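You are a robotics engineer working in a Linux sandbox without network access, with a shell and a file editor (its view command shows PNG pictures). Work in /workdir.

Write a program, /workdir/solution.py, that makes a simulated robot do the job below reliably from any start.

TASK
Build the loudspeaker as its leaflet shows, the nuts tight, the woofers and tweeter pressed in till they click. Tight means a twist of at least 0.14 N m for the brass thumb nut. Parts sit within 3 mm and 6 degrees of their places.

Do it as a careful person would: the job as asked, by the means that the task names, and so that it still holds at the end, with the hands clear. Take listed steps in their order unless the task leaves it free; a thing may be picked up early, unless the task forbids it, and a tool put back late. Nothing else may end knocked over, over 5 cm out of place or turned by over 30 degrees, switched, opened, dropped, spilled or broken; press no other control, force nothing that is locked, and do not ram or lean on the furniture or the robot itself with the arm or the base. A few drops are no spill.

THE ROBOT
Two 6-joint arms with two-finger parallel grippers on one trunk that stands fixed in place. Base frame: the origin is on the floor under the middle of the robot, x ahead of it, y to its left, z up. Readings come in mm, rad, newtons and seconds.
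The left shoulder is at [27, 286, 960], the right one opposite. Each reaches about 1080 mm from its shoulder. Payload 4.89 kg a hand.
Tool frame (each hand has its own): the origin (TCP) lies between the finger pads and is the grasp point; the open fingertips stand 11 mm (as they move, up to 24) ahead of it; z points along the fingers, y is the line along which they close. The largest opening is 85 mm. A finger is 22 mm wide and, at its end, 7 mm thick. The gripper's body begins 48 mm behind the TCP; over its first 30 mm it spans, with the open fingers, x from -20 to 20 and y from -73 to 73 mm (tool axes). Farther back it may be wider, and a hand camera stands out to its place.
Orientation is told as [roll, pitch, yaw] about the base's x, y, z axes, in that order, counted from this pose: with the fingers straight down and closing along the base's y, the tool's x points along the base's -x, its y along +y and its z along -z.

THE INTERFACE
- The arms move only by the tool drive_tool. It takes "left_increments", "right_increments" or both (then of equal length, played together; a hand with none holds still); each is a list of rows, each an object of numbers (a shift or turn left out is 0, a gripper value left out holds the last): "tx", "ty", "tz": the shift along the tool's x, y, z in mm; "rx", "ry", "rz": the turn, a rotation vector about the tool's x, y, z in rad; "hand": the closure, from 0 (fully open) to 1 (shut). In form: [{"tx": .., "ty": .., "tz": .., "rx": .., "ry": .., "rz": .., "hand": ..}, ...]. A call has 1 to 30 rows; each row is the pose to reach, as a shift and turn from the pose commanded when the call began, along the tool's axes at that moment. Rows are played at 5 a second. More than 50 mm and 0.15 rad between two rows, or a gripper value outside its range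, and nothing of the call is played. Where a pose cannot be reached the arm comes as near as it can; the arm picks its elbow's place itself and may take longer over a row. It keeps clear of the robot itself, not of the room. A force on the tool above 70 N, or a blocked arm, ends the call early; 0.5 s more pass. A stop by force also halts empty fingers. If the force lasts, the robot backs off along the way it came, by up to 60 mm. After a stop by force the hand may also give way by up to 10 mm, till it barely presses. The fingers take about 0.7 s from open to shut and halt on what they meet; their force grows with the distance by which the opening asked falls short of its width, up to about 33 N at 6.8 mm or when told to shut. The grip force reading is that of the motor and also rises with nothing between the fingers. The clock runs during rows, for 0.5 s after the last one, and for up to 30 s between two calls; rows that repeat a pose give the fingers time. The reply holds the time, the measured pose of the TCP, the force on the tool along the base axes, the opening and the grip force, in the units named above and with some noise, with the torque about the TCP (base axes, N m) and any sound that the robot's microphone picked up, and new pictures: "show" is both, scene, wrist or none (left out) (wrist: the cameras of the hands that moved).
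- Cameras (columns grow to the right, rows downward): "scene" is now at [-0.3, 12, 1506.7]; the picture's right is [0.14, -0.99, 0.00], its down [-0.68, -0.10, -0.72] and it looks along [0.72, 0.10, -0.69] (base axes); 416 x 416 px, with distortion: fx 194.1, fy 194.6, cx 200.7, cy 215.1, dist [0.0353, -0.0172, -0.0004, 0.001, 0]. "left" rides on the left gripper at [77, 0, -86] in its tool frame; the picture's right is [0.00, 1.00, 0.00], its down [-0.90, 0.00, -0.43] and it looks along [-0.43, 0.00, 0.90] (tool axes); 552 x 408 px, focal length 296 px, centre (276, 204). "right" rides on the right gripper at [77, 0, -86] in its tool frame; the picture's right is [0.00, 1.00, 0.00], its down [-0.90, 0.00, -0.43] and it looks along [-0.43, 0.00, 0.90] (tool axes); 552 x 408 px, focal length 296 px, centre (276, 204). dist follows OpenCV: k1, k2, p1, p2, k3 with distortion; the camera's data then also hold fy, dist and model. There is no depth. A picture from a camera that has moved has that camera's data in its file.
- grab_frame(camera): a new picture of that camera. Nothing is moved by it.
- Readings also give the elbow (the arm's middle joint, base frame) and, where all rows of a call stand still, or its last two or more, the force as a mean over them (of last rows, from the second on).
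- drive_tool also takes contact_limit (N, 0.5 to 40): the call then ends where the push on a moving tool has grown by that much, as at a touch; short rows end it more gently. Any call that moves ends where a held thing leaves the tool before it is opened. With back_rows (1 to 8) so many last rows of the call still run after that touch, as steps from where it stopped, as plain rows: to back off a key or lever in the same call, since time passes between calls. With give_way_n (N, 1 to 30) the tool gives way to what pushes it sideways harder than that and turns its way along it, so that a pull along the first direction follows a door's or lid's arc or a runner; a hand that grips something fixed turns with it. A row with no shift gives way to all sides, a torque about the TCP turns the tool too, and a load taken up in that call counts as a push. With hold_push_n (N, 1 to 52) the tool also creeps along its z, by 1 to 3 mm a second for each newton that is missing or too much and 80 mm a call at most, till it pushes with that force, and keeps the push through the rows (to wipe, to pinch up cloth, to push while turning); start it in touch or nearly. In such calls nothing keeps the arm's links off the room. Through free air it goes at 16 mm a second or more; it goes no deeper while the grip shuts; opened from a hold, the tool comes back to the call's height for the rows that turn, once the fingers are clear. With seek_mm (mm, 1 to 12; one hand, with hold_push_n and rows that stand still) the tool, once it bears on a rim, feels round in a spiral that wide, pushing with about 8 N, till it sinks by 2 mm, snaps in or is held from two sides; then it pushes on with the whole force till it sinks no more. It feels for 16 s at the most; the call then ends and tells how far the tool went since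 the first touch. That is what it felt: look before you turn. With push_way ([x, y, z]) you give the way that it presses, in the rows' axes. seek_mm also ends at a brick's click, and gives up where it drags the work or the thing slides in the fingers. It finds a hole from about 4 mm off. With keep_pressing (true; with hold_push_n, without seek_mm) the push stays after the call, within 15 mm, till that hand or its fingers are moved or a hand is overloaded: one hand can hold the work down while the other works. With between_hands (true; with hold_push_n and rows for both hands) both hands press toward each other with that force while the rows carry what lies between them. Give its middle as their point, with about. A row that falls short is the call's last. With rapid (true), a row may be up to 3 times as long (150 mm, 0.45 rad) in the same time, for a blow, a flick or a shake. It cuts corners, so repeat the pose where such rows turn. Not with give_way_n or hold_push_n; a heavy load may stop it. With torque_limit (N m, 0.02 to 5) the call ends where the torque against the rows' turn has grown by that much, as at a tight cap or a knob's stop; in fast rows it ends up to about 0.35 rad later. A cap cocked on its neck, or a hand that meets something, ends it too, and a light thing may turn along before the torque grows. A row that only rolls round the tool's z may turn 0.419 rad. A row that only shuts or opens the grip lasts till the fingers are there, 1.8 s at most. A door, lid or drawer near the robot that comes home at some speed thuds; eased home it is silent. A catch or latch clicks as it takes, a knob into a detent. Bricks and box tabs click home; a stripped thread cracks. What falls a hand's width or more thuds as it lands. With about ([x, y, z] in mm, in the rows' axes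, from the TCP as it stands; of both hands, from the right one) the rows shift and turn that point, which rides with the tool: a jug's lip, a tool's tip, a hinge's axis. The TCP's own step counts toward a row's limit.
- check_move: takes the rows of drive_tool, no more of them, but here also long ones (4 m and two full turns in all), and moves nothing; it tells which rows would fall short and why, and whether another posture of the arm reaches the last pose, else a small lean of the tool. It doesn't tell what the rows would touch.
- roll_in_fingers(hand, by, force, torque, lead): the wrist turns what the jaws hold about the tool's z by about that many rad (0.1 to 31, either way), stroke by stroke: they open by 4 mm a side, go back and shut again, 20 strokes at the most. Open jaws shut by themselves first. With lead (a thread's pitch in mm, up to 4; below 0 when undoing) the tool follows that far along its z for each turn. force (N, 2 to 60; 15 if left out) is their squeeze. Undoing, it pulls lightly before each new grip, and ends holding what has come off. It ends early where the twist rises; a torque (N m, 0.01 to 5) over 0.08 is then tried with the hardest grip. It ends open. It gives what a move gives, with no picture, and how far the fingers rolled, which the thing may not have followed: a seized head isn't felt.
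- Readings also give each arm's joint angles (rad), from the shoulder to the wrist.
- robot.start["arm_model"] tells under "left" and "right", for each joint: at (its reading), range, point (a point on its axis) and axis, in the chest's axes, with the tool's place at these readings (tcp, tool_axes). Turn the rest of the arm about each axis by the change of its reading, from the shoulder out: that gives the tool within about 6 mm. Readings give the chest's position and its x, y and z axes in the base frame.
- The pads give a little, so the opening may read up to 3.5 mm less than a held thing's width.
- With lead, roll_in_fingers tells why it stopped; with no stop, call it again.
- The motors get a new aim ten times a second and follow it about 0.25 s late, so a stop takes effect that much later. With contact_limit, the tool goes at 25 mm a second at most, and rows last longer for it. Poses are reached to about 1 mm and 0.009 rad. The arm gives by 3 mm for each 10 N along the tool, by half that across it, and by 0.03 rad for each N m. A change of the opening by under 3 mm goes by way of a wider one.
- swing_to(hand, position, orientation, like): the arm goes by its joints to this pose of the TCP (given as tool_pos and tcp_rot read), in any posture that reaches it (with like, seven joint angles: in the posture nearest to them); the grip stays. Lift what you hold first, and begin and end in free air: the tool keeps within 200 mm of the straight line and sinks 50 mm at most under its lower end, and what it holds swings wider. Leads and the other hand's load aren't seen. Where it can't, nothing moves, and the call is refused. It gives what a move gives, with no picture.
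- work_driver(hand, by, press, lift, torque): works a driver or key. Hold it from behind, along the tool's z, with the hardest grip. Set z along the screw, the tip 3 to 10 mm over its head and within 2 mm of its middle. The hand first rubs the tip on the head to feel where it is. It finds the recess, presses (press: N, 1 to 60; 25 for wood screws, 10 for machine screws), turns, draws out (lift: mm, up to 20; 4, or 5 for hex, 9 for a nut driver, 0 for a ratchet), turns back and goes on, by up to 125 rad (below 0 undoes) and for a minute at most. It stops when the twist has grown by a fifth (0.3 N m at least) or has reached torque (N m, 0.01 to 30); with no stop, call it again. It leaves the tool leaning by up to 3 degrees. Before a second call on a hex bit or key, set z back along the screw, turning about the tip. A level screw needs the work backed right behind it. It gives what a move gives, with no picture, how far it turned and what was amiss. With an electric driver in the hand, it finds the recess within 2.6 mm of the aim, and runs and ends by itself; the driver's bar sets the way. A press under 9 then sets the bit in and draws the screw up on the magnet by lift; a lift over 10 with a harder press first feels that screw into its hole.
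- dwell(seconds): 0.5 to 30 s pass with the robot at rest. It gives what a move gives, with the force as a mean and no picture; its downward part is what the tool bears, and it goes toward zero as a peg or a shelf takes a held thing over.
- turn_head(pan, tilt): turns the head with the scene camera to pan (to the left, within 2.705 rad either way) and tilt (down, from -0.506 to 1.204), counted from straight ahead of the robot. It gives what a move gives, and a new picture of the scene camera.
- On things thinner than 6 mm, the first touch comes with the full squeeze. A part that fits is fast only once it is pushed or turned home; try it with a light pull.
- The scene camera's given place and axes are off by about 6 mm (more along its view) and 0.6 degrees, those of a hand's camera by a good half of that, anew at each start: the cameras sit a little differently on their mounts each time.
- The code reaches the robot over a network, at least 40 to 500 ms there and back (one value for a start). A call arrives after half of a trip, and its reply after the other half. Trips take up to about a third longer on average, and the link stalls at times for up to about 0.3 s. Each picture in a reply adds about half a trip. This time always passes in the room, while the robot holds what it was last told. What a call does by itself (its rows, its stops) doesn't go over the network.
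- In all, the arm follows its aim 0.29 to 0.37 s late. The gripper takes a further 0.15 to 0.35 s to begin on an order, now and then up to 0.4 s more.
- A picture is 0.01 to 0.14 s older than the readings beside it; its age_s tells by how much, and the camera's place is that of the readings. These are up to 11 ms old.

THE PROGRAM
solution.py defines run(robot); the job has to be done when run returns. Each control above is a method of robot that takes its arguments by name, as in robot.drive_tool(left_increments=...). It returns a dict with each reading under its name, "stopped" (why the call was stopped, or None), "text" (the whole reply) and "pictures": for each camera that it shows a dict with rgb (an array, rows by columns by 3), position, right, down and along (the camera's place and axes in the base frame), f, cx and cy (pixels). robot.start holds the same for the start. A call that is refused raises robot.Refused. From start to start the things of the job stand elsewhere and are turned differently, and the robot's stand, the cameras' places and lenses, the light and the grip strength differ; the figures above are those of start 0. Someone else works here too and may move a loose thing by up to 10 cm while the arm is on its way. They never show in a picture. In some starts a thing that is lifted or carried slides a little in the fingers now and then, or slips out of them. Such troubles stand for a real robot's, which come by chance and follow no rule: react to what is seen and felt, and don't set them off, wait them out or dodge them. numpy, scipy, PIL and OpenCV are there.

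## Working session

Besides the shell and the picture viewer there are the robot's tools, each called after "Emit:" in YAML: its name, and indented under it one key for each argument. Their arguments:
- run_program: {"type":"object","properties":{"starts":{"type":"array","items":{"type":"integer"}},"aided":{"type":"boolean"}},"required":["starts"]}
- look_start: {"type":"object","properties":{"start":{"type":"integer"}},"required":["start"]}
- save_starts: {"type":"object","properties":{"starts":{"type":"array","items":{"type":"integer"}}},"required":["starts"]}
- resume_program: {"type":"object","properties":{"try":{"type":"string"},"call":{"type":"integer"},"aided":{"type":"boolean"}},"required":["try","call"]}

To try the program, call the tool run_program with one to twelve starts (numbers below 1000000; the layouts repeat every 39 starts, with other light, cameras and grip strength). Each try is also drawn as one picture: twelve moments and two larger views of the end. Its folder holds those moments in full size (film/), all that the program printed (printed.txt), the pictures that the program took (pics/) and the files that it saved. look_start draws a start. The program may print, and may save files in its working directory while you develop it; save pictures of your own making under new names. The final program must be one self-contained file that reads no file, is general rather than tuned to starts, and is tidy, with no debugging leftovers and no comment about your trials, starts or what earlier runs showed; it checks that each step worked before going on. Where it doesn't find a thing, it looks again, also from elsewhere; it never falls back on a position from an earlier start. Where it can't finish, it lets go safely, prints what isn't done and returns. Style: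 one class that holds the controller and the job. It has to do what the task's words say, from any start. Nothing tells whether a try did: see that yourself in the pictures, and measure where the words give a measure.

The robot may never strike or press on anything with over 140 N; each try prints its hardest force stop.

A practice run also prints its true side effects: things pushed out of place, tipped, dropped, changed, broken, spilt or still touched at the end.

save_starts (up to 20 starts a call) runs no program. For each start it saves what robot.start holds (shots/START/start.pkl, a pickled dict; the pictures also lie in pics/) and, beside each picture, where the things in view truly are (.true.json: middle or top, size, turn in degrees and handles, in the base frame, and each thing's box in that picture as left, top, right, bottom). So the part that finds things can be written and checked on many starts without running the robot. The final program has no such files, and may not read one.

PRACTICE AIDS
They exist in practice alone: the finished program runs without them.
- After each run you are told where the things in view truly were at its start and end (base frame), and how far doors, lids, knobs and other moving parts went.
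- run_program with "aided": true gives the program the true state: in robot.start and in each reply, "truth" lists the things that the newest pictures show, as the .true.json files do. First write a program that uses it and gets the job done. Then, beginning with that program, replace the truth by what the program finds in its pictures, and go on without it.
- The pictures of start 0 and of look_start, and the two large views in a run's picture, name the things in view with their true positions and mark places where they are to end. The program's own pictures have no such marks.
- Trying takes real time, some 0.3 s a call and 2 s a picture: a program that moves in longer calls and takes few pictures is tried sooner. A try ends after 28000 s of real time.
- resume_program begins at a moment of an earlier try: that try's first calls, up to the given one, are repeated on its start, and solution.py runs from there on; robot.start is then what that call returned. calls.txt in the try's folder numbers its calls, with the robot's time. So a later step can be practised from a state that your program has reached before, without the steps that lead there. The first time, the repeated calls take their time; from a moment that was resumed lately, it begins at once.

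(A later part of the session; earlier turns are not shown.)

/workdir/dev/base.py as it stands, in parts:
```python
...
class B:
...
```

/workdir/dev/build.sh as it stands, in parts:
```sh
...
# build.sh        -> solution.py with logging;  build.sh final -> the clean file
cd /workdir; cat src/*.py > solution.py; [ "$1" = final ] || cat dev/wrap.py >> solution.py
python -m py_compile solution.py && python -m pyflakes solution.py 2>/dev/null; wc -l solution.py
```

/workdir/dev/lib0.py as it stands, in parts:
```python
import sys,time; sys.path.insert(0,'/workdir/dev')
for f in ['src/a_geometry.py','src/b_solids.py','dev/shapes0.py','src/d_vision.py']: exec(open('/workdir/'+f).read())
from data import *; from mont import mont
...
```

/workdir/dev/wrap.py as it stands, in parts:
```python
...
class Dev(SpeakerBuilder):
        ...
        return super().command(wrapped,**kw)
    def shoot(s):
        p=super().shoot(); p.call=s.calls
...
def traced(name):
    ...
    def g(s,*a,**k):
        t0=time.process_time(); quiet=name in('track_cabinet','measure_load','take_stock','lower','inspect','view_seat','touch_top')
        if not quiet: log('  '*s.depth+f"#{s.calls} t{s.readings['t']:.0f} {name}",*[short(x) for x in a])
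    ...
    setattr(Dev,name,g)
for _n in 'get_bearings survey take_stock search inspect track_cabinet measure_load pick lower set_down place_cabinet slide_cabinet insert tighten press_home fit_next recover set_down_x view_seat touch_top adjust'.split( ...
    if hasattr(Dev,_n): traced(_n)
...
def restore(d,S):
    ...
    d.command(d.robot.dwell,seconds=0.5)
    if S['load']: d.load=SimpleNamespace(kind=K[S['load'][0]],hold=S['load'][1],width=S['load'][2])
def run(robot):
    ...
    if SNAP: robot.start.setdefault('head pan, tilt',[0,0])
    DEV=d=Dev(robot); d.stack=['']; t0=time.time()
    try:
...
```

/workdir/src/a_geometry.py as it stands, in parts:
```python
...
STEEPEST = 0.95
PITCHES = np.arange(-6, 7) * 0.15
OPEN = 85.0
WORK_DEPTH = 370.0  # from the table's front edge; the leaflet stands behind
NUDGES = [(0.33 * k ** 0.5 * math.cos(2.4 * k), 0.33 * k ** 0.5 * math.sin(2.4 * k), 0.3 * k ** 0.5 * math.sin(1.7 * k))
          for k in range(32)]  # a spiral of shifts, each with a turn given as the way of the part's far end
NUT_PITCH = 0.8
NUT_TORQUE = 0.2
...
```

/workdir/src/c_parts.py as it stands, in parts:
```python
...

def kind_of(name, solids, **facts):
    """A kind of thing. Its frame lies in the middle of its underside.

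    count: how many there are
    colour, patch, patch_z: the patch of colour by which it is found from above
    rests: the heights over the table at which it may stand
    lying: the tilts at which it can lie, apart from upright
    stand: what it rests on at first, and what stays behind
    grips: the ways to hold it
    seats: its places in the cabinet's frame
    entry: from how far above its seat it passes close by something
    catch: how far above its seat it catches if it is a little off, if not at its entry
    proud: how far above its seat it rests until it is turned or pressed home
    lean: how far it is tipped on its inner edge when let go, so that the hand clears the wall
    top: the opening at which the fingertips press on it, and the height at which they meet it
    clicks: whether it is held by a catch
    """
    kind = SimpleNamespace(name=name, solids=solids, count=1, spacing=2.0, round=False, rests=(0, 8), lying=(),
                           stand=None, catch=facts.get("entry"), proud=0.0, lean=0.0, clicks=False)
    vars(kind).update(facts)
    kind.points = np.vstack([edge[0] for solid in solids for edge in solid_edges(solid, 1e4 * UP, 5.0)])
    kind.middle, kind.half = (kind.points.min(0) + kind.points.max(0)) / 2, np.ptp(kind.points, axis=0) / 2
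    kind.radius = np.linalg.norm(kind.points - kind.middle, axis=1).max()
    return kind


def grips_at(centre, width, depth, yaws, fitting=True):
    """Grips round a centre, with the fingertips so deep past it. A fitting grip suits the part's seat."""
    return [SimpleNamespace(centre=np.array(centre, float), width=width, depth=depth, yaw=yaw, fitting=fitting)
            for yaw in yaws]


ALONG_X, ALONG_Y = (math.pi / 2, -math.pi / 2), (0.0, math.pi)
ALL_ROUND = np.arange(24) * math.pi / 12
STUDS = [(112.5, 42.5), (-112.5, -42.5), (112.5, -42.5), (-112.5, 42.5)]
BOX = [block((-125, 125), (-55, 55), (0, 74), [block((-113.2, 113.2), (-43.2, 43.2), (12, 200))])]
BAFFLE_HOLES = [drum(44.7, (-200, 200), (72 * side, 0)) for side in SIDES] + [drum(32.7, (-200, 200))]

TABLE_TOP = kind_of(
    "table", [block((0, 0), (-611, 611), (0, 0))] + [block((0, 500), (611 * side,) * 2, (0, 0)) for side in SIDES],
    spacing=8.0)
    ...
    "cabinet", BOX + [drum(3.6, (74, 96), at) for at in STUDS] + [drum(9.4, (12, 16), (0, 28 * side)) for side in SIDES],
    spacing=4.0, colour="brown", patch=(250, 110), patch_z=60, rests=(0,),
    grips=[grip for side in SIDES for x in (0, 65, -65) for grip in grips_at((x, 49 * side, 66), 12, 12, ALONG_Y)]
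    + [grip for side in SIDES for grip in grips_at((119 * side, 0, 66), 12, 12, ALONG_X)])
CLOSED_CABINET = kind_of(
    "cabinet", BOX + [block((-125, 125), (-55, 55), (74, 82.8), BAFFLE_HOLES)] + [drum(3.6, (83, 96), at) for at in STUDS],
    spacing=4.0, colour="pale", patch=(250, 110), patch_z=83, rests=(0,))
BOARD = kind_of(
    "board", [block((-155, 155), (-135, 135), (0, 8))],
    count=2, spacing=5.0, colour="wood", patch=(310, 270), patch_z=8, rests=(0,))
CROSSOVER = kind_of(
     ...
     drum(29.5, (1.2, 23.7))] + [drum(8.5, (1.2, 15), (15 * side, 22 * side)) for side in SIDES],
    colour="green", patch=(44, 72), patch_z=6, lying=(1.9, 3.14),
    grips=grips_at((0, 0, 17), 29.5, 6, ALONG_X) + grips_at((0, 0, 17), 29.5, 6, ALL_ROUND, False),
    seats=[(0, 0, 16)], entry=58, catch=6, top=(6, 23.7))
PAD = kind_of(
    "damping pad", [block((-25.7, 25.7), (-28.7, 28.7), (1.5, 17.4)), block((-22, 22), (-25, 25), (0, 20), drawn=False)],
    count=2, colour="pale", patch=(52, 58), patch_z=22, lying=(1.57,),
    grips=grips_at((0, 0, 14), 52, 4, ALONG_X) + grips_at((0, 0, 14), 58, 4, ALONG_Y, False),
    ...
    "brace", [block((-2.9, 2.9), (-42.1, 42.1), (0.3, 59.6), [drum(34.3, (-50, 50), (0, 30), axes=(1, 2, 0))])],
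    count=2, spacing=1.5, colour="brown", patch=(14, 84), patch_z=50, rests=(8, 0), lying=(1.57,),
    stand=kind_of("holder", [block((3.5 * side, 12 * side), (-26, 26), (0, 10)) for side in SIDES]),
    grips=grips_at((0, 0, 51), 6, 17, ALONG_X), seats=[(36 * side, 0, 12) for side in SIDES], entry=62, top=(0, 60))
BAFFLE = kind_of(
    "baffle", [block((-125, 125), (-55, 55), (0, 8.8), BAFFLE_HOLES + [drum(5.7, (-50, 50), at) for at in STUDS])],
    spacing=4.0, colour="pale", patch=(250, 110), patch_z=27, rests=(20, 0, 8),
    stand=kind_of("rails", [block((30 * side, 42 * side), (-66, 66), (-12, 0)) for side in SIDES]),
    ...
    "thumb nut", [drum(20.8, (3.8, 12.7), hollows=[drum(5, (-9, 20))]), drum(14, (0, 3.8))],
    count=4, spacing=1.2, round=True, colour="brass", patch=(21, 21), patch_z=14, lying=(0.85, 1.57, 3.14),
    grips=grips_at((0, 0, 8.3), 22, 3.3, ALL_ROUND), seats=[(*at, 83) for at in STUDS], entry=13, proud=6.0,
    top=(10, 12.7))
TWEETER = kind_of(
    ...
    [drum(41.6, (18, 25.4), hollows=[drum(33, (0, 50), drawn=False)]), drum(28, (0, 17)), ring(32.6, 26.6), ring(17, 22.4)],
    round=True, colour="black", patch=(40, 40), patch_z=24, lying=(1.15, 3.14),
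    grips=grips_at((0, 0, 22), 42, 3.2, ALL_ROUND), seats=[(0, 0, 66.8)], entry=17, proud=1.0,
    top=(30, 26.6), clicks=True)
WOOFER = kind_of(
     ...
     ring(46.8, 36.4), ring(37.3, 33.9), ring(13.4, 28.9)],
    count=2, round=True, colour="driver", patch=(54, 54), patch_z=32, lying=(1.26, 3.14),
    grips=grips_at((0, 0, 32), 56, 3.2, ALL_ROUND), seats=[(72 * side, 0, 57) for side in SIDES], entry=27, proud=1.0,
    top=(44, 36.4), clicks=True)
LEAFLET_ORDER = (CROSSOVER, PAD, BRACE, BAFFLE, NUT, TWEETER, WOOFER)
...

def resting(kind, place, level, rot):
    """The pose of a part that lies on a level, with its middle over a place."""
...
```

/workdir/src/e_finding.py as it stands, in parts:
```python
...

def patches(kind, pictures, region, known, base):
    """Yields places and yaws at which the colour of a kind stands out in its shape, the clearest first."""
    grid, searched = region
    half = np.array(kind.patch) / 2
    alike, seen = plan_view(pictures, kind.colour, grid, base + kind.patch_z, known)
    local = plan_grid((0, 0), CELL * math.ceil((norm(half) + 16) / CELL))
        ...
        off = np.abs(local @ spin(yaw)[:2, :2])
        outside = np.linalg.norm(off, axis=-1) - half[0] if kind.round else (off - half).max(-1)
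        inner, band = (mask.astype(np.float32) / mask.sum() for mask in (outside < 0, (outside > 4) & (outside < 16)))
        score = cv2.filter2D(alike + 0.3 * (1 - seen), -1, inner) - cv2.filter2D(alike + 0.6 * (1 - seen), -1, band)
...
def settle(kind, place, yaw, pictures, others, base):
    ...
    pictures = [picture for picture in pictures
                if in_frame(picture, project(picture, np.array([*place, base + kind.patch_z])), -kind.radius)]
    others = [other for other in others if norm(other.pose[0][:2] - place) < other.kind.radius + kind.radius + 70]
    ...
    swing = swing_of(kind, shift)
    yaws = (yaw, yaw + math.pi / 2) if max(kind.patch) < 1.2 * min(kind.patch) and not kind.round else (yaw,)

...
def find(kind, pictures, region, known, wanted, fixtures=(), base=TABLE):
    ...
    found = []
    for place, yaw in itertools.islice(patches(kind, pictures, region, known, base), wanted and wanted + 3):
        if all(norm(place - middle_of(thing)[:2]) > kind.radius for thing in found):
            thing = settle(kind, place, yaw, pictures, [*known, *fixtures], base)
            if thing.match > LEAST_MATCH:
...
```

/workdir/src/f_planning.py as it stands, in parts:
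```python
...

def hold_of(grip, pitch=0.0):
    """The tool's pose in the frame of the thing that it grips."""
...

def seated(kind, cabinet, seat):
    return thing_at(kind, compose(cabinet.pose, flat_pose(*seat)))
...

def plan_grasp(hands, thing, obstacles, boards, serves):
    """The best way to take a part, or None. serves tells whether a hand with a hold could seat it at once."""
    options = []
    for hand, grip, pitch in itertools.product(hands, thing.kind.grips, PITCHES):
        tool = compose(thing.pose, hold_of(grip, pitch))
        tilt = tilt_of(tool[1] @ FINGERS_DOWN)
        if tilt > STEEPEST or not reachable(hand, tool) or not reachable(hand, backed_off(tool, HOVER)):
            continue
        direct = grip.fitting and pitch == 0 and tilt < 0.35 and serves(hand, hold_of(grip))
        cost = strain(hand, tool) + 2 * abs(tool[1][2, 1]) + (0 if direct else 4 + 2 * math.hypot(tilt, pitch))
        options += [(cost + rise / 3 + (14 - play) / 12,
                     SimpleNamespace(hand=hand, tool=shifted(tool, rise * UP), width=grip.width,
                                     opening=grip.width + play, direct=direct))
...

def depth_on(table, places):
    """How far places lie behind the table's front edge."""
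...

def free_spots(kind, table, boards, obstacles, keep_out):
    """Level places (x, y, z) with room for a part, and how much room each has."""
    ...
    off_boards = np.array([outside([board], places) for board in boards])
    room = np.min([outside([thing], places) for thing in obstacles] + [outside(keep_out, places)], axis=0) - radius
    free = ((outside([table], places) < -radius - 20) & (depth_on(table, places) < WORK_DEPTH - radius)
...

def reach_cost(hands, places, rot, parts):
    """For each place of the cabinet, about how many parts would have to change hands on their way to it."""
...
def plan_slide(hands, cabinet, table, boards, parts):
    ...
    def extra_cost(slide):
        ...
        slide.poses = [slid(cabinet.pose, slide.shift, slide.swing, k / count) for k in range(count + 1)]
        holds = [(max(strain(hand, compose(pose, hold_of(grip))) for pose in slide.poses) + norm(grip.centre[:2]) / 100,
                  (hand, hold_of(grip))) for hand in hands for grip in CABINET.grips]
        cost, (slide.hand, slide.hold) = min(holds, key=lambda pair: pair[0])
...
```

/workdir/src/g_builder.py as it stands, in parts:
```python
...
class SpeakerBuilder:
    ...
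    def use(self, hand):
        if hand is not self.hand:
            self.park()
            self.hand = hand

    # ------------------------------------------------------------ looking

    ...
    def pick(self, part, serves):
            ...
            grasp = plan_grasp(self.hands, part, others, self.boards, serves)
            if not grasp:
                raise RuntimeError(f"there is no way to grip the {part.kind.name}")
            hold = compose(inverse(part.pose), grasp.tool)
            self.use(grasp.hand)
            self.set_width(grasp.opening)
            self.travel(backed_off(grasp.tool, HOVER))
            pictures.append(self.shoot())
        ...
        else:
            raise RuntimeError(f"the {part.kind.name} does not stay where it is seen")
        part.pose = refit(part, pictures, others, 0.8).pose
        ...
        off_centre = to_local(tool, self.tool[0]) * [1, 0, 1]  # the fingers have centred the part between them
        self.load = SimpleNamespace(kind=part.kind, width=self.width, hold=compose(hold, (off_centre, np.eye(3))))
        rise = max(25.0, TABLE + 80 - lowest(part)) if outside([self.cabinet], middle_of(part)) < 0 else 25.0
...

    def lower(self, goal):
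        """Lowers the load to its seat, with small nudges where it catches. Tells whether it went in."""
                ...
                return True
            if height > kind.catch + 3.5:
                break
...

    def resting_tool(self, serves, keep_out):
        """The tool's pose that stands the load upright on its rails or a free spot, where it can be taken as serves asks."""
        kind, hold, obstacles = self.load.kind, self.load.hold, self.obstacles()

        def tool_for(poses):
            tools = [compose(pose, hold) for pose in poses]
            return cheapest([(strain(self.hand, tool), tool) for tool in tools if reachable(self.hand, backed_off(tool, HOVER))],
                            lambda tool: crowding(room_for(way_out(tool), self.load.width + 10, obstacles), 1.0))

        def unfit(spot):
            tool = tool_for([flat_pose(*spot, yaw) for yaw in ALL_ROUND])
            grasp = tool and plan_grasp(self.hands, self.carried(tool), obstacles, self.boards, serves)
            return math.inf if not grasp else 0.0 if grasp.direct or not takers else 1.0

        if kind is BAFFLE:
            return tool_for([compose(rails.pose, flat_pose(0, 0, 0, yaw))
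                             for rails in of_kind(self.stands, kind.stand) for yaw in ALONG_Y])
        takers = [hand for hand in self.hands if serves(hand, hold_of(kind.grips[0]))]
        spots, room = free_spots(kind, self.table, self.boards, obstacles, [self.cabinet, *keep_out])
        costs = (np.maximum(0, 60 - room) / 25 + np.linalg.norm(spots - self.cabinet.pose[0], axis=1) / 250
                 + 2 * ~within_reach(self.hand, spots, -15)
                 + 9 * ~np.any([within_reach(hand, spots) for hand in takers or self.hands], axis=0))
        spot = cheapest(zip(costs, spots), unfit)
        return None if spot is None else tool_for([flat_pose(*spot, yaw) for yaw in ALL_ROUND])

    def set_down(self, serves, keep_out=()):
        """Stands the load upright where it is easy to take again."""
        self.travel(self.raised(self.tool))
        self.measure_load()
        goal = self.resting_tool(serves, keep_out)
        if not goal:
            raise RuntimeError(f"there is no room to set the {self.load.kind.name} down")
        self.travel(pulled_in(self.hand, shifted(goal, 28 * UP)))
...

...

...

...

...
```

```bash
cd /workdir/dev; cp -r ../src /workdir/src_023; cat > e10.py <<'E'
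from ed import *
sub('src/a_geometry.py',
'''PITCHES = np.arange(-6, 7) * 0.15
''','''EASY_LEAN = 0.85
PITCHES = sorted(np.arange(-20, 21) * 0.15, key=abs)
''',
'''NUDGES = [(0.33 * k ** 0.5 * math.cos(2.4 * k), 0.33 * k ** 0.5 * math.sin(2.4 * k), 0.3 * k ** 0.5 * math.sin(1.7 * k))
          for k in range(32)]  # a spiral of shifts, each with a turn given as the way of the part's far end
''','''NUDGES = [(0.33 * k ** 0.5 + 0.02 * k) * np.array([math.cos(2.4 * k), math.sin(2.4 * k), 0.7 * math.sin(1.7 * k)])
          for k in range(32)]  # a spiral of shifts, each with a turn given as the way of the part's far end
''')
between('src/c_parts.py','def kind_of','ALONG_X, ALONG_Y','''def kind_of(name, solids, **facts):
    """A kind of thing. Its frame lies in the middle of its underside.

    count: how many there are
    colour, patches: its colour, and the patches of it (length, width, height) by which it is found from above
    rests: the heights over the table at which it may stand
    lying: the tilts at which it can lie, apart from upright
    reversible: whether it is the same either way up
    stand: what it rests on at first, and what stays behind
    grips: the ways to hold it, the usual one first
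    seats: its places in the cabinet's frame
    entry: from how far above its seat it passes close by something
    catch: the lowest height over its seat at which it catches if it is a little off, if that is not its entry
    proud: how far above its seat it rests until it is turned or pressed home
    lean: how far it is tipped on its inner edge when let go, so that the hand clears the wall
    top: the opening at which the fingertips press on it, and the height at which they meet it
    clicks: whether it is held by a catch
    """
    kind = SimpleNamespace(name=name, solids=solids, count=1, spacing=2.0, round=False, rests=(0, 8), lying=(),
                           reversible=False, stand=None, catch=facts.get("entry"), proud=0.0, lean=0.0, clicks=False)
    vars(kind).update(facts)
    kind.points = np.vstack([edge[0] for solid in solids for edge in solid_edges(solid, 1e4 * UP, 5.0)])
    kind.middle, kind.half = (kind.points.min(0) + kind.points.max(0)) / 2, np.ptp(kind.points, axis=0) / 2
    kind.radius = np.linalg.norm(kind.points - kind.middle, axis=1).max()
    return kind


def grips_at(centre, width, depth, yaws, fitting=True, pitches=PITCHES):
    """Grips round a centre, with the fingertips so deep past it, pitched about the line on which they close.

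    A grip's hold is the tool's pose in the part's frame. A fitting grip suits the part's seat.
    """
    grips = []
    for pitch, yaw in itertools.product(pitches, yaws):
        rot = spin(yaw) @ turn([0.0, pitch, 0.0]) @ FINGERS_DOWN
        grips.append(SimpleNamespace(hold=(centre + (depth - tip_length(width)) * rot[:, 2], rot), width=width,
                                     depth=depth, pitch=pitch, fitting=fitting and not pitch))
    return grips


''')
sub('src/c_parts.py',
'patch=(250, 110), patch_z=60','patches=[(250, 110, 60)]',
'''    grips=[grip for side in SIDES for x in (0, 65, -65) for grip in grips_at((x, 49 * side, 66), 12, 12, ALONG_Y)]
    + [grip for side in SIDES for grip in grips_at((119 * side, 0, 66), 12, 12, ALONG_X)])''',
'''    grips=[grip for side in SIDES for x, y in ((0, 49), (65, 49), (-65, 49), (119, 0))
           for grip in grips_at((x * side, y * side, 66), 12, 12, ALONG_Y if y else ALONG_X, pitches=[0])])''',
'patch=(250, 110), patch_z=83','patches=[(250, 110, 83)]',
'patch=(310, 270), patch_z=8','patches=[(310, 270, 8)]',
'patch=(44, 72), patch_z=6','patches=[(44, 72, 6), (30, 60, 22)]',
'''grips_at((0, 0, 17), 29.5, 6, ALL_ROUND, False),''','''grips_at((0, 0, 17), 29.5, 6, ALL_ROUND, False)
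    + grips_at((0, 0, 1), 44, 10, ALONG_X, False) + grips_at((0, 0, 1), 72, 10, ALONG_Y, False),''',
'patch=(52, 58), patch_z=22, lying=(1.57,),','patches=[(52, 58, 22), (20, 56, 40)], lying=(1.57, 0.45), reversible=True,',
'''colour="brown", patch=(14, 84), patch_z=50, rests=(8, 0), lying=(1.57,),
''','''colour="brown", patches=[(14, 84, 50), (60, 84, 10)], rests=(8, 0),
    lying=(1.57, 1.2, 0.8, 0.4), reversible=True,
''',
'''    grips=grips_at((0, 0, 51), 6, 17, ALONG_X), seats''','''    grips=grips_at((0, 0, 51), 6, 17, ALONG_X) + [  # lying flat, it is pinched between its hole and one end
        grip for face, end, yaw in itertools.product(SIDES, SIDES, ALONG_Y)
        for grip in grips_at((5.9 * face, 29.5 * end, 22.2), 25.6, 0, [yaw], False, [0.785 * face * math.cos(yaw)])],
    seats''',
'patch=(250, 110), patch_z=27, rests=(20, 0, 8),','patches=[(250, 110, 27)], rests=(20, 0, 8), lying=(0.2,),',
'patch=(21, 21), patch_z=14','patches=[(21, 21, 14)]',
'top=(10, 12.7)','top=(10, 13.7)',
'patch=(40, 40), patch_z=24','patches=[(40, 40, 24)]',
'''grips=grips_at((0, 0, 22), 42, 3.2, ALL_ROUND), seats=[(0, 0, 66.8)], entry=17, proud=1.0,
    top''','''grips=grips_at((0, 0, 22), 42, 3.2, ALL_ROUND) + grips_at((0, 0, 6), 28, 3.2, ALL_ROUND, False, PITCHES[17:]),
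    seats=[(0, 0, 66.8)], entry=17, proud=1.0, top''',
'patch=(54, 54), patch_z=32','patches=[(54, 54, 32)]',
'''grips=grips_at((0, 0, 32), 56, 3.2, ALL_ROUND), seats=[(72 * side, 0, 57) for side in SIDES], entry=27, proud=1.0,
    top''','''grips=grips_at((0, 0, 32), 56, 3.2, ALL_ROUND) + grips_at((0, 0, 13), 40, 4, ALL_ROUND, False, PITCHES[17:]),
    seats=[(72 * side, 0, 57) for side in SIDES], entry=27, proud=1.0, top''',
'''def resting(kind''','''def ways_up(thing):
    """The poses that a thing may be taken to have."""
    flip = turn([0.0, math.pi, 0.0])
    return [thing.pose, compose(thing.pose, (thing.kind.middle - flip @ thing.kind.middle, flip))][:1 + thing.kind.reversible]


def resting(kind''')
sub('src/e_finding.py',
'def patches(kind, pictures, region, known, base):','def candidates(kind, patch, pictures, region, known, base):',
'stands out in its shape,','stands out as a patch,',
'half = np.array(kind.patch) / 2','half = np.array(patch[:2]) / 2',
'base + kind.patch_z, known)','base + patch[2], known)',
'''        outside = np.linalg.norm(off, axis=-1) - half[0] if kind.round else (off - half).max(-1)
        inner, band = (mask.astype(np.float32) / mask.sum() for mask in (outside < 0, (outside > 4) & (outside < 16)))''',
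'''        beyond = np.linalg.norm(off, axis=-1) - half[0] if kind.round else (off - half).max(-1)
        inner, band = (mask.astype(np.float32) / mask.sum() for mask in (beyond < 0, (beyond > 4) & (beyond < 16)))''',
'base + kind.patch_z])), -kind.radius)]','base + kind.middle[2]])), -kind.radius)]',
'if max(kind.patch) < 1.2 * min(kind.patch) and not kind.round else','if kind is PAD else',
'''    for place, yaw in itertools.islice(patches(kind, pictures, region, known, base), wanted and wanted + 3):
        if all(norm(place - middle_of(thing)[:2]) > kind.radius for thing in found):
''','''    for place, yaw in (candidate for patch in kind.patches for candidate in itertools.islice(
            candidates(kind, patch, pictures, region, known, base), wanted and wanted + 3)):
        if all(norm(place - middle_of(thing)[:2]) > kind.radius for thing in found if thing.match > 0.55):
''')
between('src/f_planning.py','def hold_of','def seated','')
sub('src/f_planning.py',
'''    for hand, grip, pitch in itertools.product(hands, thing.kind.grips, PITCHES):
        tool = compose(thing.pose, hold_of(grip, pitch))
''','''    for hand, pose, grip in itertools.product(hands, ways_up(thing), thing.kind.grips):
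        tool = compose(pose, grip.hold)
''',
'grip.fitting and pitch == 0 and tilt < 0.35 and serves(hand, hold_of(grip))','grip.fitting and tilt < 0.35 and serves(hand, grip.hold)',
'math.hypot(tilt, pitch))','math.hypot(tilt, grip.pitch))',
'SimpleNamespace(hand=hand, tool=','SimpleNamespace(hand=hand, pose=pose, tool=',
'''def depth_on(''','''def standing_rot(hold):
    """How a held part is turned when it is as near to upright as the wrist easily brings it."""
    tilt = yaw_and_tilt(hold[1] @ FINGERS_DOWN)[1]
    return turn((EASY_LEAN / norm(tilt) - 1) * tilt) if norm(tilt) > STEEPEST else np.eye(3)


def depth_on(''',
'def free_spots(kind, table, boards, obstacles, keep_out):','def free_spots(kind, table, boards, obstacles):',
'np.min([outside([thing], places) for thing in obstacles] + [outside(keep_out, places)], axis=0)','np.min([outside([thing], places) for thing in obstacles], axis=0)',
'''        holds = [(max(strain(hand, compose(pose, hold_of(grip))) for pose in slide.poses) + norm(grip.centre[:2]) / 100,
                  (hand, hold_of(grip))) for hand''','''        holds = [(max(strain(hand, compose(pose, grip.hold)) for pose in slide.poses) + norm(grip.hold[0][:2]) / 100,
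                  (hand, grip.hold)) for hand''')
sub('src/g_builder.py',
'hold_of(NUT.grips[0])','NUT.grips[0].hold',
'''            if not grasp:
                raise RuntimeError(f"there is no way to grip the {part.kind.name}")
            hold = compose(inverse(part.pose), grasp.tool)
''','''            if not grasp:
                self.make_room(part)
                continue
            part.pose = grasp.pose
            hold = compose(inverse(part.pose), grasp.tool)
''',
'''does not stay where it is seen")''','''cannot be taken where it lies")''',
'''width=self.width, hold=compose(hold, (off_centre, np.eye(3))))''','''width=self.width, taken_at=self.tool,
                                    hold=compose(hold, (off_centre, np.eye(3))))''',
'if height > kind.catch + 3.5:','if height > min(kind.catch + 7.5, kind.entry + 3.5):',
'''    def lower(self''','''    def make_room(self, part):
        """Sets aside a neighbour that keeps the fingers from a part."""
        for other in without(self.loose, part):
            if other.kind is not BAFFLE and norm(middle_of(other) - middle_of(part)) < 150 and plan_grasp(
                    self.hands, part, without(self.obstacles(part), other), self.boards, anyhow):
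                self.set_aside(other, [thing_at(other.kind, other.pose)], in_need=False)
                return

    def lower(self''')
between('src/g_builder.py','    def resting_tool','    # ------------------------------------------------------------ the steps','''    def resting_tool(self, serves, keep_out):
        """The tool's pose that stands the load on its rails or a free spot, where it can be taken as serves asks."""
        kind, hold, obstacles = self.load.kind, self.load.hold, self.obstacles()

        def tool_for(poses):
            tools = [compose(pose, hold) for pose in poses]
            return cheapest([(strain(self.hand, tool), tool) for tool in tools if reachable(self.hand, backed_off(tool, HOVER))],
                            lambda tool: crowding(room_for(way_out(tool), self.load.width + 10, obstacles), 1.0))

        def tool_at(spot):
            return tool_for([resting(kind, spot, spot[2], spin(yaw) @ standing_rot(hold)) for yaw in ALL_ROUND])

        def unfit(spot):
            tool = tool_at(spot)
            grasp = tool and plan_grasp(self.hands, self.carried(tool), obstacles, self.boards, serves)
            return math.inf if not grasp else 0.0 if grasp.direct or not takers else 1.0

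        if kind is BAFFLE:
            return tool_for([compose(rails.pose, flat_pose(0, 0, 0, yaw))
                             for rails in of_kind(self.stands, kind.stand) for yaw in ALONG_Y])
        takers = [hand for hand in self.hands if serves(hand, kind.grips[0].hold)]
        spots, room = free_spots(kind, self.table, self.boards, [*obstacles, *keep_out])
        costs = (np.maximum(0, 60 - room) / 25 + np.linalg.norm(spots - self.cabinet.pose[0], axis=1) / 250
                 + 2 * ~within_reach(self.hand, spots, -15)
                 + 9 * ~np.any([within_reach(hand, spots) for hand in takers or self.hands], axis=0))
        spot = cheapest(zip(costs, spots), unfit)
        return None if spot is None else tool_at(spot)

    def set_down(self, serves=anyhow, keep_out=()):
        """Stands the load where it is easy to take again, clear of some things if it can, or else where it was."""
        self.travel(self.raised(self.tool))
        self.measure_load()
        goal = self.resting_tool(serves, keep_out) or self.resting_tool(serves, ()) or self.load.taken_at
        self.travel(pulled_in(self.hand, shifted(goal, 28 * UP)))
        self.feel(shifted(goal, -5 * UP), 2.5, 1.7, via=[shifted(goal, 18 * UP)])
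        if self.tool[0][2] > goal[0][2] + 18:
            raise RuntimeError(f"something is in the way of the {self.load.kind.name}")
        self.loose.append(self.carried(goal))
        self.release()
        self.withdraw()

    def set_aside(self, part, keep_out):
        """Moves a loose part clear of some things."""
        def serves(hand, _):
            return any(reachable(hand, (spot + 30 * UP, FINGERS_DOWN)) for spot in spots)

        spots = free_spots(part.kind, self.table, self.boards, [*self.obstacles(part), *keep_out])[0]
        self.pick(part, serves)
        self.set_down(serves, keep_out)

''')
sub('src/g_builder.py',
''', in_need=False''','',
'''                self.pick(part, lambda hand, hold: True)
                self.set_down(lambda hand, hold: True, [thing_at(CABINET, pose) for pose in slide.poses])
''','''                self.set_aside(part, [thing_at(CABINET, pose) for pose in slide.poses])
''',
'''        for _ in range(4):
            if not of_kind''','''        for _ in range(6):
            if not of_kind''',
'''        seat = self.fetch(kind)
''','''        if self.cabinet.kind is CABINET and not seats_in_reach(self.hands, self.cabinet):
            self.place_cabinet()
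        seat = self.fetch(kind)
''',
'else proud < 2:','else proud < 2.2:')
between('src/g_builder.py','    def recover','        pictures = self.look(place, 340)','''    def free_hand(self):
        """Takes the hand up out of the work, and sets down what it holds."""
        if not self.load:
            self.set_width(self.width + 8)
        if self.headroom(self.tool) < 0:
            self.withdraw(min(70.0, 10 - self.headroom(self.tool)))
        if self.load:
            self.set_down()

    def recover(self):
        """Frees the hand after a setback, and looks at the place where it happened."""
        place = np.append(self.tool[0][:2], TABLE + 20)
        self.free_hand()
''')
sub('src/g_builder.py','''        self.park()


def run''','''        for step in (self.free_hand, self.park):
            try:
                step()
            except RuntimeError as failure:
                print(f"Could not clear the hand: {failure}.")


def run''')
sub('src/f_planning.py','''def plan_grasp(''','''def anyhow(_hand, _hold):
    return True


def plan_grasp(''',
'''def reach_cost(''','''def seats_in_reach(hands, cabinet):
    return all(any(seat_tools(hand, kind, kind.grips[0].hold, cabinet, seat) for hand in hands)
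               for kind in LEAFLET_ORDER for seat in kind.seats)


def reach_cost(''')
sub('dev/wrap.py',"width=S['load'][2])","width=S['load'][2],taken_at=d.tool)","set_down_x","make_room")
E
python e10.py; ./build.sh; grep -n "patch_z\|kind.patch\b\|hold_of" ../src/*
```

```text
1754 solution.py
```

```bash
cd /workdir/dev; cat > e11.py <<'E'
from ed import *
sub('src/g_builder.py',
'''                self.make_room(part)
                continue
''','''                raise RuntimeError(f"there is no way to grip the {part.kind.name}")
''','''cannot be taken where it lies")''','''does not stay where it is seen")''',
'''            if self.pick(part, serves):
                return seat
''','''            self.make_room(part)
            if self.pick(part, serves):
                return seat
''')
between('src/g_builder.py','    def make_room','    def lower','''    def make_room(self, part):
        """Sets a neighbour aside, if one keeps the fingers from a part."""
        def can_take(thing, ignoring=None):
            return plan_grasp(self.hands, thing, without(self.obstacles(thing), ignoring), self.boards, anyhow)

        for other in () if can_take(part) else without(self.loose, part):
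            if other.kind is not BAFFLE and gap(other, part) < 15 + part.kind.radius and can_take(part, other) and can_take(other):
                return self.set_aside(other, [thing_at(other.kind, other.pose)])

''')
sub('src/g_builder.py','gap(other, part) < 15 + part.kind.radius and can_take(part, other) and can_take(other):','can_take(part, other) and can_take(other):')
sub('dev/wrap.py','''    def shoot(s):''','''    armed=None; drops={}; dropped=()
    def insert(s,seat):
        key=(s.load.kind.name,tuple(seat))
        if s.dropped.count(key)<s.drops.get(key[0],0): s.dropped+=(key,); s.armed=int(RNG.integers(0,11))
        try: return super().insert(seat)
        finally: s.armed=None
    def play(s,rows,**o):
        if s.armed is not None:
            k=min(s.armed,max(0,len(rows)-4)); s.armed=None; rows=rows[:k+4]; load=s.load; s.load=None
            for r in rows[k:]: r['hand']=max(0,1-(load.width+25)/85)
            super().play(rows); super().play([{}]*3); s.set_width(0); log(f'#{s.calls} !! DROPPED {load.kind.name} row {k}',s.tool[0])
            raise RuntimeError('dropped on purpose')
        return super().play(rows,**o)
    def persist(s,step,*a):
        try: return super().persist(step,*a)
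        except RuntimeError:
            if not s.drops or not a or a[0] is BAFFLE: raise
            log('!! SKIPPED',short(a[0]))
            if hasattr(a[0],'seats'):
                s.filled.append((a[0],s.empty_seats(a[0])[0])); s.lost=1
                if s.missing(a[0])<0: s.loose=without(s.loose,of_kind(s.loose,a[0])[0])
    def shoot(s):''',
'''    DEV=d=Dev(robot);''','''    global RNG; RNG=np.random.default_rng(int(1000*sum(robot.start.get('left_joint angles',[1]))+robot.start['left_tool_pos'][0]*10)%10000)
    DEV=d=Dev(robot);''')
sub('dev/wrap.py',"quiet=name in(","quiet=name in('make_room',")
E
python e11.py; ./build.sh; echo "Dev.drops={'brace':1,'baffle':1,'crossover board':1,'damping pad':1,'thumb nut':1,'tweeter':1,'woofer':1}" >> ../solution.py
cat > t31.py <<'E'
from lib import *
for run in ('023_start79','023_start86'):
    D,P=ran(run); c=max(k for k,p in P.items() if 'inspect' in p.where and not p.held); s,P=builder(run,c)
    for part in of_kind(s.loose,NUT):
        t0=time.time(); g=plan_grasp(s.hands,part,s.obstacles(part),s.boards,anyhow); print(desc(part),g and (g.hand.name,tilt_of(g.tool[1]@FINGERS_DOWN)),time.time()-t0)
        if g:
            s.hand=g.hand; hold=compose(inverse(g.pose),g.tool); s.load=SimpleNamespace(kind=NUT,hold=hold,width=22); s.loose=without(s.loose,part)
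            t=s.resting_tool(anyhow,()); print(desc(s.carried(t)),lowest(s.carried(t)),lowest(gripper_at(t,22)),time.time()-t0)
s,P=builder('023_start83',36)
b=of_kind(s.loose,BRACE)[0]
for yaw in (0,1,2,3):
    b.pose=resting(BRACE,(680,100),740,spin(yaw)@turn([0,1.5708,0])); s.loose=[t for t in s.loose if t.kind is not PAD]
    t0=time.time(); g=plan_grasp(s.hands,b,s.obstacles(b),s.boards,anyhow); print(desc(b),g and (g.hand.name,tilt_of(g.tool[1]@FINGERS_DOWN),g.opening,lowest(gripper_at(g.tool,26))),time.time()-t0)
    if g:
        s.hand=g.hand; hold=compose(inverse(g.pose),g.tool); s.load=SimpleNamespace(kind=BRACE,hold=hold,width=26); L=s.loose; s.loose=without(s.loose,b)
        t=s.resting_tool(anyhow,()); print('  ',desc(s.carried(t)),lowest(s.carried(t)),lowest(gripper_at(t,22)),time.time()-t0); s.loose=L
E
OMP_NUM_THREADS=1 python t31.py
```

```text
1777 solution.py
thumb[ 635.8 -239.   745.4] y0.0 T2.9 m0.00 ('right', 0.04977950509818652) 0.12716984748840332
thumb[660.7 -62.4 746.4] y15.0 T0.0 m0.00 740.0 745.0 0.3458089828491211
thumb[641.3  29.6 746.3] y-0.0 T0.0 m0.00 ('right', 3.772672683349919e-07) 0.1432638168334961
thumb[648.7 -38.4 746.4] y-15.0 T0.0 m0.00 740.0 745.0 0.34566354751586914
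thumb[ 840.9 -158.4  754.4] y-0.0 T0.0 m0.00 ('right', 0.0) 0.09780550003051758
thumb[648.7 -38.4 746.4] y-0.0 T0.0 m0.00 740.0 745.0 0.2928605079650879
thumb[890.7 -83.4 749.5] y79.7 T89.5 m0.00 ('right', 0.061686406426254684) 0.06741142272949219
thumb[648.7 -38.4 749.2] y15.0 T37.2 m0.00 739.9999999999999 740.4017715301457 23.150084972381592
thumb[ 675.2 -181.3  752.7] y0.0 T1.7 m0.00 ('left', 0.028923250806032225) 0.07529830932617188
thumb[898.9 130.1 746.4] y30.0 T0.0 m0.00 740.0 745.0 0.16751456260681152
thumb[ 735.8 -158.1  754.3] y0.0 T0.0 m0.00 ('left', 3.532549617031145e-07) 0.07631301879882812
thumb[898.9 130.1 746.4] y15.0 T0.0 m0.00 740.0 745.0 0.16592812538146973
thumb[ 802.9 -307.5  754.3] y0.0 T0.0 m0.00 ('right', 3.7073657824470996e-07) 0.060370683670043945
thumb[682.9 -61.9 746.4] y15.0 T0.0 m0.00 740.0 745.0 0.17838239669799805
thumb[818.  -76.  750.5] y87.8 T89.1 m0.00 ('right', 0.39541505126539667) 1.6298222541809082
thumb[682.9 -61.9 750.3] y15.0 T63.0 m0.00 740.0000000000001 740.8677102530905 32.19236707687378
brace[680.  100.  743.2] y0.0 T90.0 m0.00 ('left', 0.7857926535897933, 39.6, np.float64(741.3451386103371)) 0.03867340087890625
   brace[720.8  69.3 770. ] y45.0 T0.0 m0.00 740.3 754.1880301921198 0.14388251304626465
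brace[680.  100.  743.2] y57.3 T90.0 m0.00 ('right', 0.7857926535897933, 39.6, np.float64(741.3451386103371)) 0.01410222053527832
   brace[720.8  69.3 770. ] y105.0 T0.0 m0.00 740.3 754.1880301921198 0.07800626754760742
brace[680.  100.  743.2] y114.6 T90.0 m0.00 ('left', 0.7857926535897933, 39.6, np.float64(741.3451386103371)) 0.015011787414550781
   brace[720.8  69.3 770. ] y165.0 T0.0 m0.00 740.3 754.1880301921199 0.0814511775970459
brace[680.  100.  743.2] y171.9 T90.0 m0.00 ('left', 0.7858, 39.6, np.float64(741.3451382327432)) 0.01387476921081543
   brace[720.8  69.3 769.9] y-135.0 T0.0 m0.00 740.3 754.1880301921198 0.1096353530883789
```

```bash
cd /workdir/dev; python - <<'E'
from ed import *
sub('src/g_builder.py','''            return math.inf if not grasp else 0.0 if grasp.direct or not takers else 1.0
''','''            if not grasp:
                return math.inf
            return 1.0 if takers and is_level(self.carried(tool)) and not grasp.direct else 0.0
''')
E
OMP_NUM_THREADS=1 python t31.py | sed -n '8p;16p'; ./build.sh; echo "Dev.drops={'brace':1,'baffle':1,'crossover board':1,'damping pad':1,'thumb nut':1,'tweeter':1,'woofer':1}" >> ../solution.py
```

```text
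thumb[648.7 -38.4 749.2] y15.0 T37.2 m0.00 739.9999999999999 740.4017715301457 0.18678593635559082
thumb[682.9 -61.9 750.3] y15.0 T63.0 m0.00 740.0000000000001 740.8677102530905 1.993044137954712
1779 solution.py
```

Emit:
run_program:
  starts: [90,91]
  aided: true

```text
start 90: the program ran to its end; ended at 3601 s after 1404 calls; force stops 0; side effects: spk woofer1 on the floor; picture: runs/024_start90/film.png
truly, at the start (base frame, mm): speaker cabinet middle [898.0, -26.0, 788.0], turned 102.0 degrees; cabinet brace middle [700.0, 370.0, 778.0], turned -3.0 degrees; cabinet brace middle [693.0, 230.0, 778.0], turned -3.0 degrees; crossover board middle [691.0, -47.0, 752.0], turned 124.0 degrees; damping pad middle [788.0, 388.0, 758.0], turned 57.0 degrees; damping pad middle [771.0, 213.0, 758.0], turned -115.0 degrees; front baffle middle [896.0, 291.0, 764.0], turned -93.0 degrees; woofer middle [724.0, 65.0, 758.0], turned 123.0 degrees; woofer middle [885.0, -262.0, 766.0], turned 115.0 degrees; tweeter middle [691.0, -422.0, 761.0], turned 142.0 degrees; brass thumb nut middle [670.0, -269.0, 754.0], turned -48.0 degrees; brass thumb nut middle [701.0, -181.0, 750.0], turned -147.0 degrees; brass thumb nut middle [833.0, -350.0, 754.0], turned -82.0 degrees; brass thumb nut middle [841.0, -533.0, 746.0], turned 17.0 degrees; speaker parts board middle [816.0, -323.0, 744.0], turned -90.0 degrees
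truly, at the end (base frame, mm): speaker cabinet middle [763.0, -27.0, 788.0], turned 102.0 degrees; cabinet brace middle [700.0, 370.0, 778.0], turned -3.0 degrees; cabinet brace middle [661.0, 233.0, 755.0], turned 177.0 degrees; damping pad middle [788.0, 388.0, 758.0], turned 57.0 degrees; front baffle middle [763.0, -28.0, 819.0], turned -78.0 degrees; woofer middle [778.0, -98.0, 815.0], turned 180.0 degrees; woofer middle [431.0, -455.0, 18.0], turned 128.0 degrees; tweeter middle [763.0, -28.0, 820.0], turned 149.0 degrees; brass thumb nut middle [744.0, -146.0, 830.0], turned -72.0 degrees; brass thumb nut middle [828.0, -91.0, 830.0], turned -66.0 degrees; brass thumb nut middle [827.0, -129.0, 830.0], turned -12.0 degrees
e damping pad.
Setback: there is no way to grip the damping pad.
Setback: there is no way to grip the damping pad.
Setback: there is no way to grip the damping pad.
Setback: there is no way to grip the damping pad.
Setback: there is no way to grip the damping pad.
Setback: there is no way to grip the damping pad.
Setback: dropped on purpose.
Setback: the fingers met something on their way to the brace.
Setback: the fingers met something on their way to the brace.
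Setback: the fingers met something on their way to the brace.
Setback: the fingers met something on their way to the brace.
Setback: the fingers met something on their way to the brace.
Setback: the fingers met something on their way to the brace.
Setback: the fingers met something on their way to the brace.
Setback: the fingers met something on their way to the brace.
Setback: the fingers met something on their way to the brace.
Setback: the fingers met something on their way to the brace.
Setback: the fingers met something on their way to the brace.
Setback: the damping pad is not seen near its place.
Setback: the damping pad is not seen near its place.
Setback: the damping pad is not seen near its place.
Setback: the damping pad is not seen near its place.
Setback: the damping pad is not seen near its place.
Setback: the damping pad is not seen near its place.
Setback: dropped on purpose.
Setback: dropped on purpose.
Setback: dropped on purpose.
Setback: the thumb nut is not where it was.
Setback: the thumb nut is not where it was.
Setback: the thumb nut is not where it was.
Setback: the thumb nut is not where it was.
Setback: the thumb nut is not where it was.
Setback: the thumb nut is not where it was.
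Setback: the thumb nut is not where it was.
Setback: the thumb nut is not where it was.
Setback: the thumb nut is not where it was.
Setback: the thumb nut is not where it was.
Setback: the thumb nut is not where it was.
Setback: the thumb nut is not where it was.
Setback: dropped on purpose.
Setback: dropped on purpose.
Setback: the woofer does not go home.
Setback: the woofer does not go into its seat.
Setback: the woofer does not go into its seat.
Setback: the woofer does not go into its seat.
Setback: the woofer does not go into its seat.
Setback: no woofer is to be seen.
Setback: the woofer is not where it was.
Setback: no woofer is to be seen.
Setback: the woofer is not where it was.
Setback: the woofer is not where it was.
Setback: the cabinet is not to be seen.
The loudspeaker is built.

start 91: the program ran to its end; ended at 3812 s after 1325 calls; force stops 0; side effects: none; picture: runs/024_start91/film.png
truly, at the start (base frame, mm): speaker cabinet middle [807.0, 78.0, 788.0], turned 81.0 degrees; cabinet brace middle [633.0, 435.0, 778.0], turned 0.0 degrees; cabinet brace middle [632.0, 295.0, 778.0], turned 0.0 degrees; crossover board middle [652.0, 46.0, 752.0], turned 126.0 degrees; damping pad middle [685.0, 218.0, 756.0], turned -176.0 degrees; damping pad middle [708.0, 525.0, 755.0], turned 151.0 degrees; front baffle middle [833.0, 364.0, 764.0], turned -90.0 degrees; woofer middle [766.0, -309.0, 766.0], turned -51.0 degrees; woofer middle [636.0, -418.0, 758.0], turned 139.0 degrees; tweeter middle [766.0, -411.0, 753.0], turned -80.0 degrees; brass thumb nut middle [658.0, -213.0, 754.0], turned -152.0 degrees; brass thumb nut middle [802.0, -77.0, 751.0], turned -1.0 degrees; brass thumb nut middle [684.0, -305.0, 754.0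], turned 122.0 degrees; brass thumb nut middle [865.0, -276.0, 754.0], turned -48.0 degrees; speaker parts board middle [766.0, -223.0, 744.0], turned -90.0 degrees
truly, at the end (base frame, mm): speaker cabinet middle [807.0, 77.0, 788.0], turned 81.0 degrees; cabinet brace middle [633.0, 435.0, 778.0], turned 0.0 degrees; cabinet brace middle [708.0, 194.0, 747.0], turned -90.0 degrees; damping pad middle [819.0, 151.0, 762.0], turned 81.0 degrees; damping pad middle [708.0, 525.0, 755.0], turned 152.0 degrees; front baffle middle [806.0, 77.0, 819.0], turned -99.0 degrees; woofer middle [795.0, 6.0, 815.0], turned 17.0 degrees; woofer middle [818.0, 148.0, 815.0], turned 115.0 degrees; tweeter middle [806.0, 77.0, 820.0], turned -75.0 degrees; brass thumb nut middle [782.0, 195.0, 830.0], turned -173.0 degrees; brass thumb nut middle [866.0, 181.0, 830.0], turned -143.0 degrees; brass thumb nut middle [831.0, -41.0, 830.0], turned -49.0 degrees
Setback: dropped on purpose.
Setback: dropped on purpose.
Setback: the right arm did not get where it was sent.
Setback: there is no way to grip the damping pad.
Setback: there is no way to grip the damping pad.
Setback: there is no way to grip the damping pad.
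Setback: there is no way to grip the damping pad.
Setback: there is no way to grip the damping pad.
Setback: there is no way to grip the damping pad.
Setback: there is no way to grip the damping pad.
Setback: there is no way to grip the damping pad.
Setback: there is no way to grip the damping pad.
Setback: there is no way to grip the damping pad.
Setback: dropped on purpose.
Setback: the brace is not where it was.
Setback: the fingers met something on their way to the brace.
Setback: the fingers met something on their way to the brace.
Setback: the fingers met something on their way to the brace.
Setback: the brace is not where it was.
Setback: the brace is not where it was.
Setback: the brace is not where it was.
Setback: the brace is not where it was.
Setback: the fingers met something on their way to the brace.
Setback: the brace is not where it was.
Setback: the brace is not where it was.
Setback: the damping pad is not seen near its place.
Setback: the damping pad is not seen near its place.
Setback: the damping pad is not seen near its place.
Setback: the damping pad is not seen near its place.
Setback: the damping pad is not seen near its place.
Setback: the damping pad is not seen near its place.
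Setback: dropped on purpose.
Setback: dropped on purpose.
Setback: dropped on purpose.
Setback: dropped on purpose.
Setback: dropped on purpose.
Setback: the thumb nut is not where it was.
Setback: no thumb nut is to be seen.
Setback: no thumb nut is to be seen.
Setback: no thumb nut is to be seen.
Setback: no thumb nut is to be seen.
Setback: no thumb nut is to be seen.
Setback: dropped on purpose.
Setback: dropped on purpose.
Setback: dropped on purpose.
The loudspeaker is built.
```

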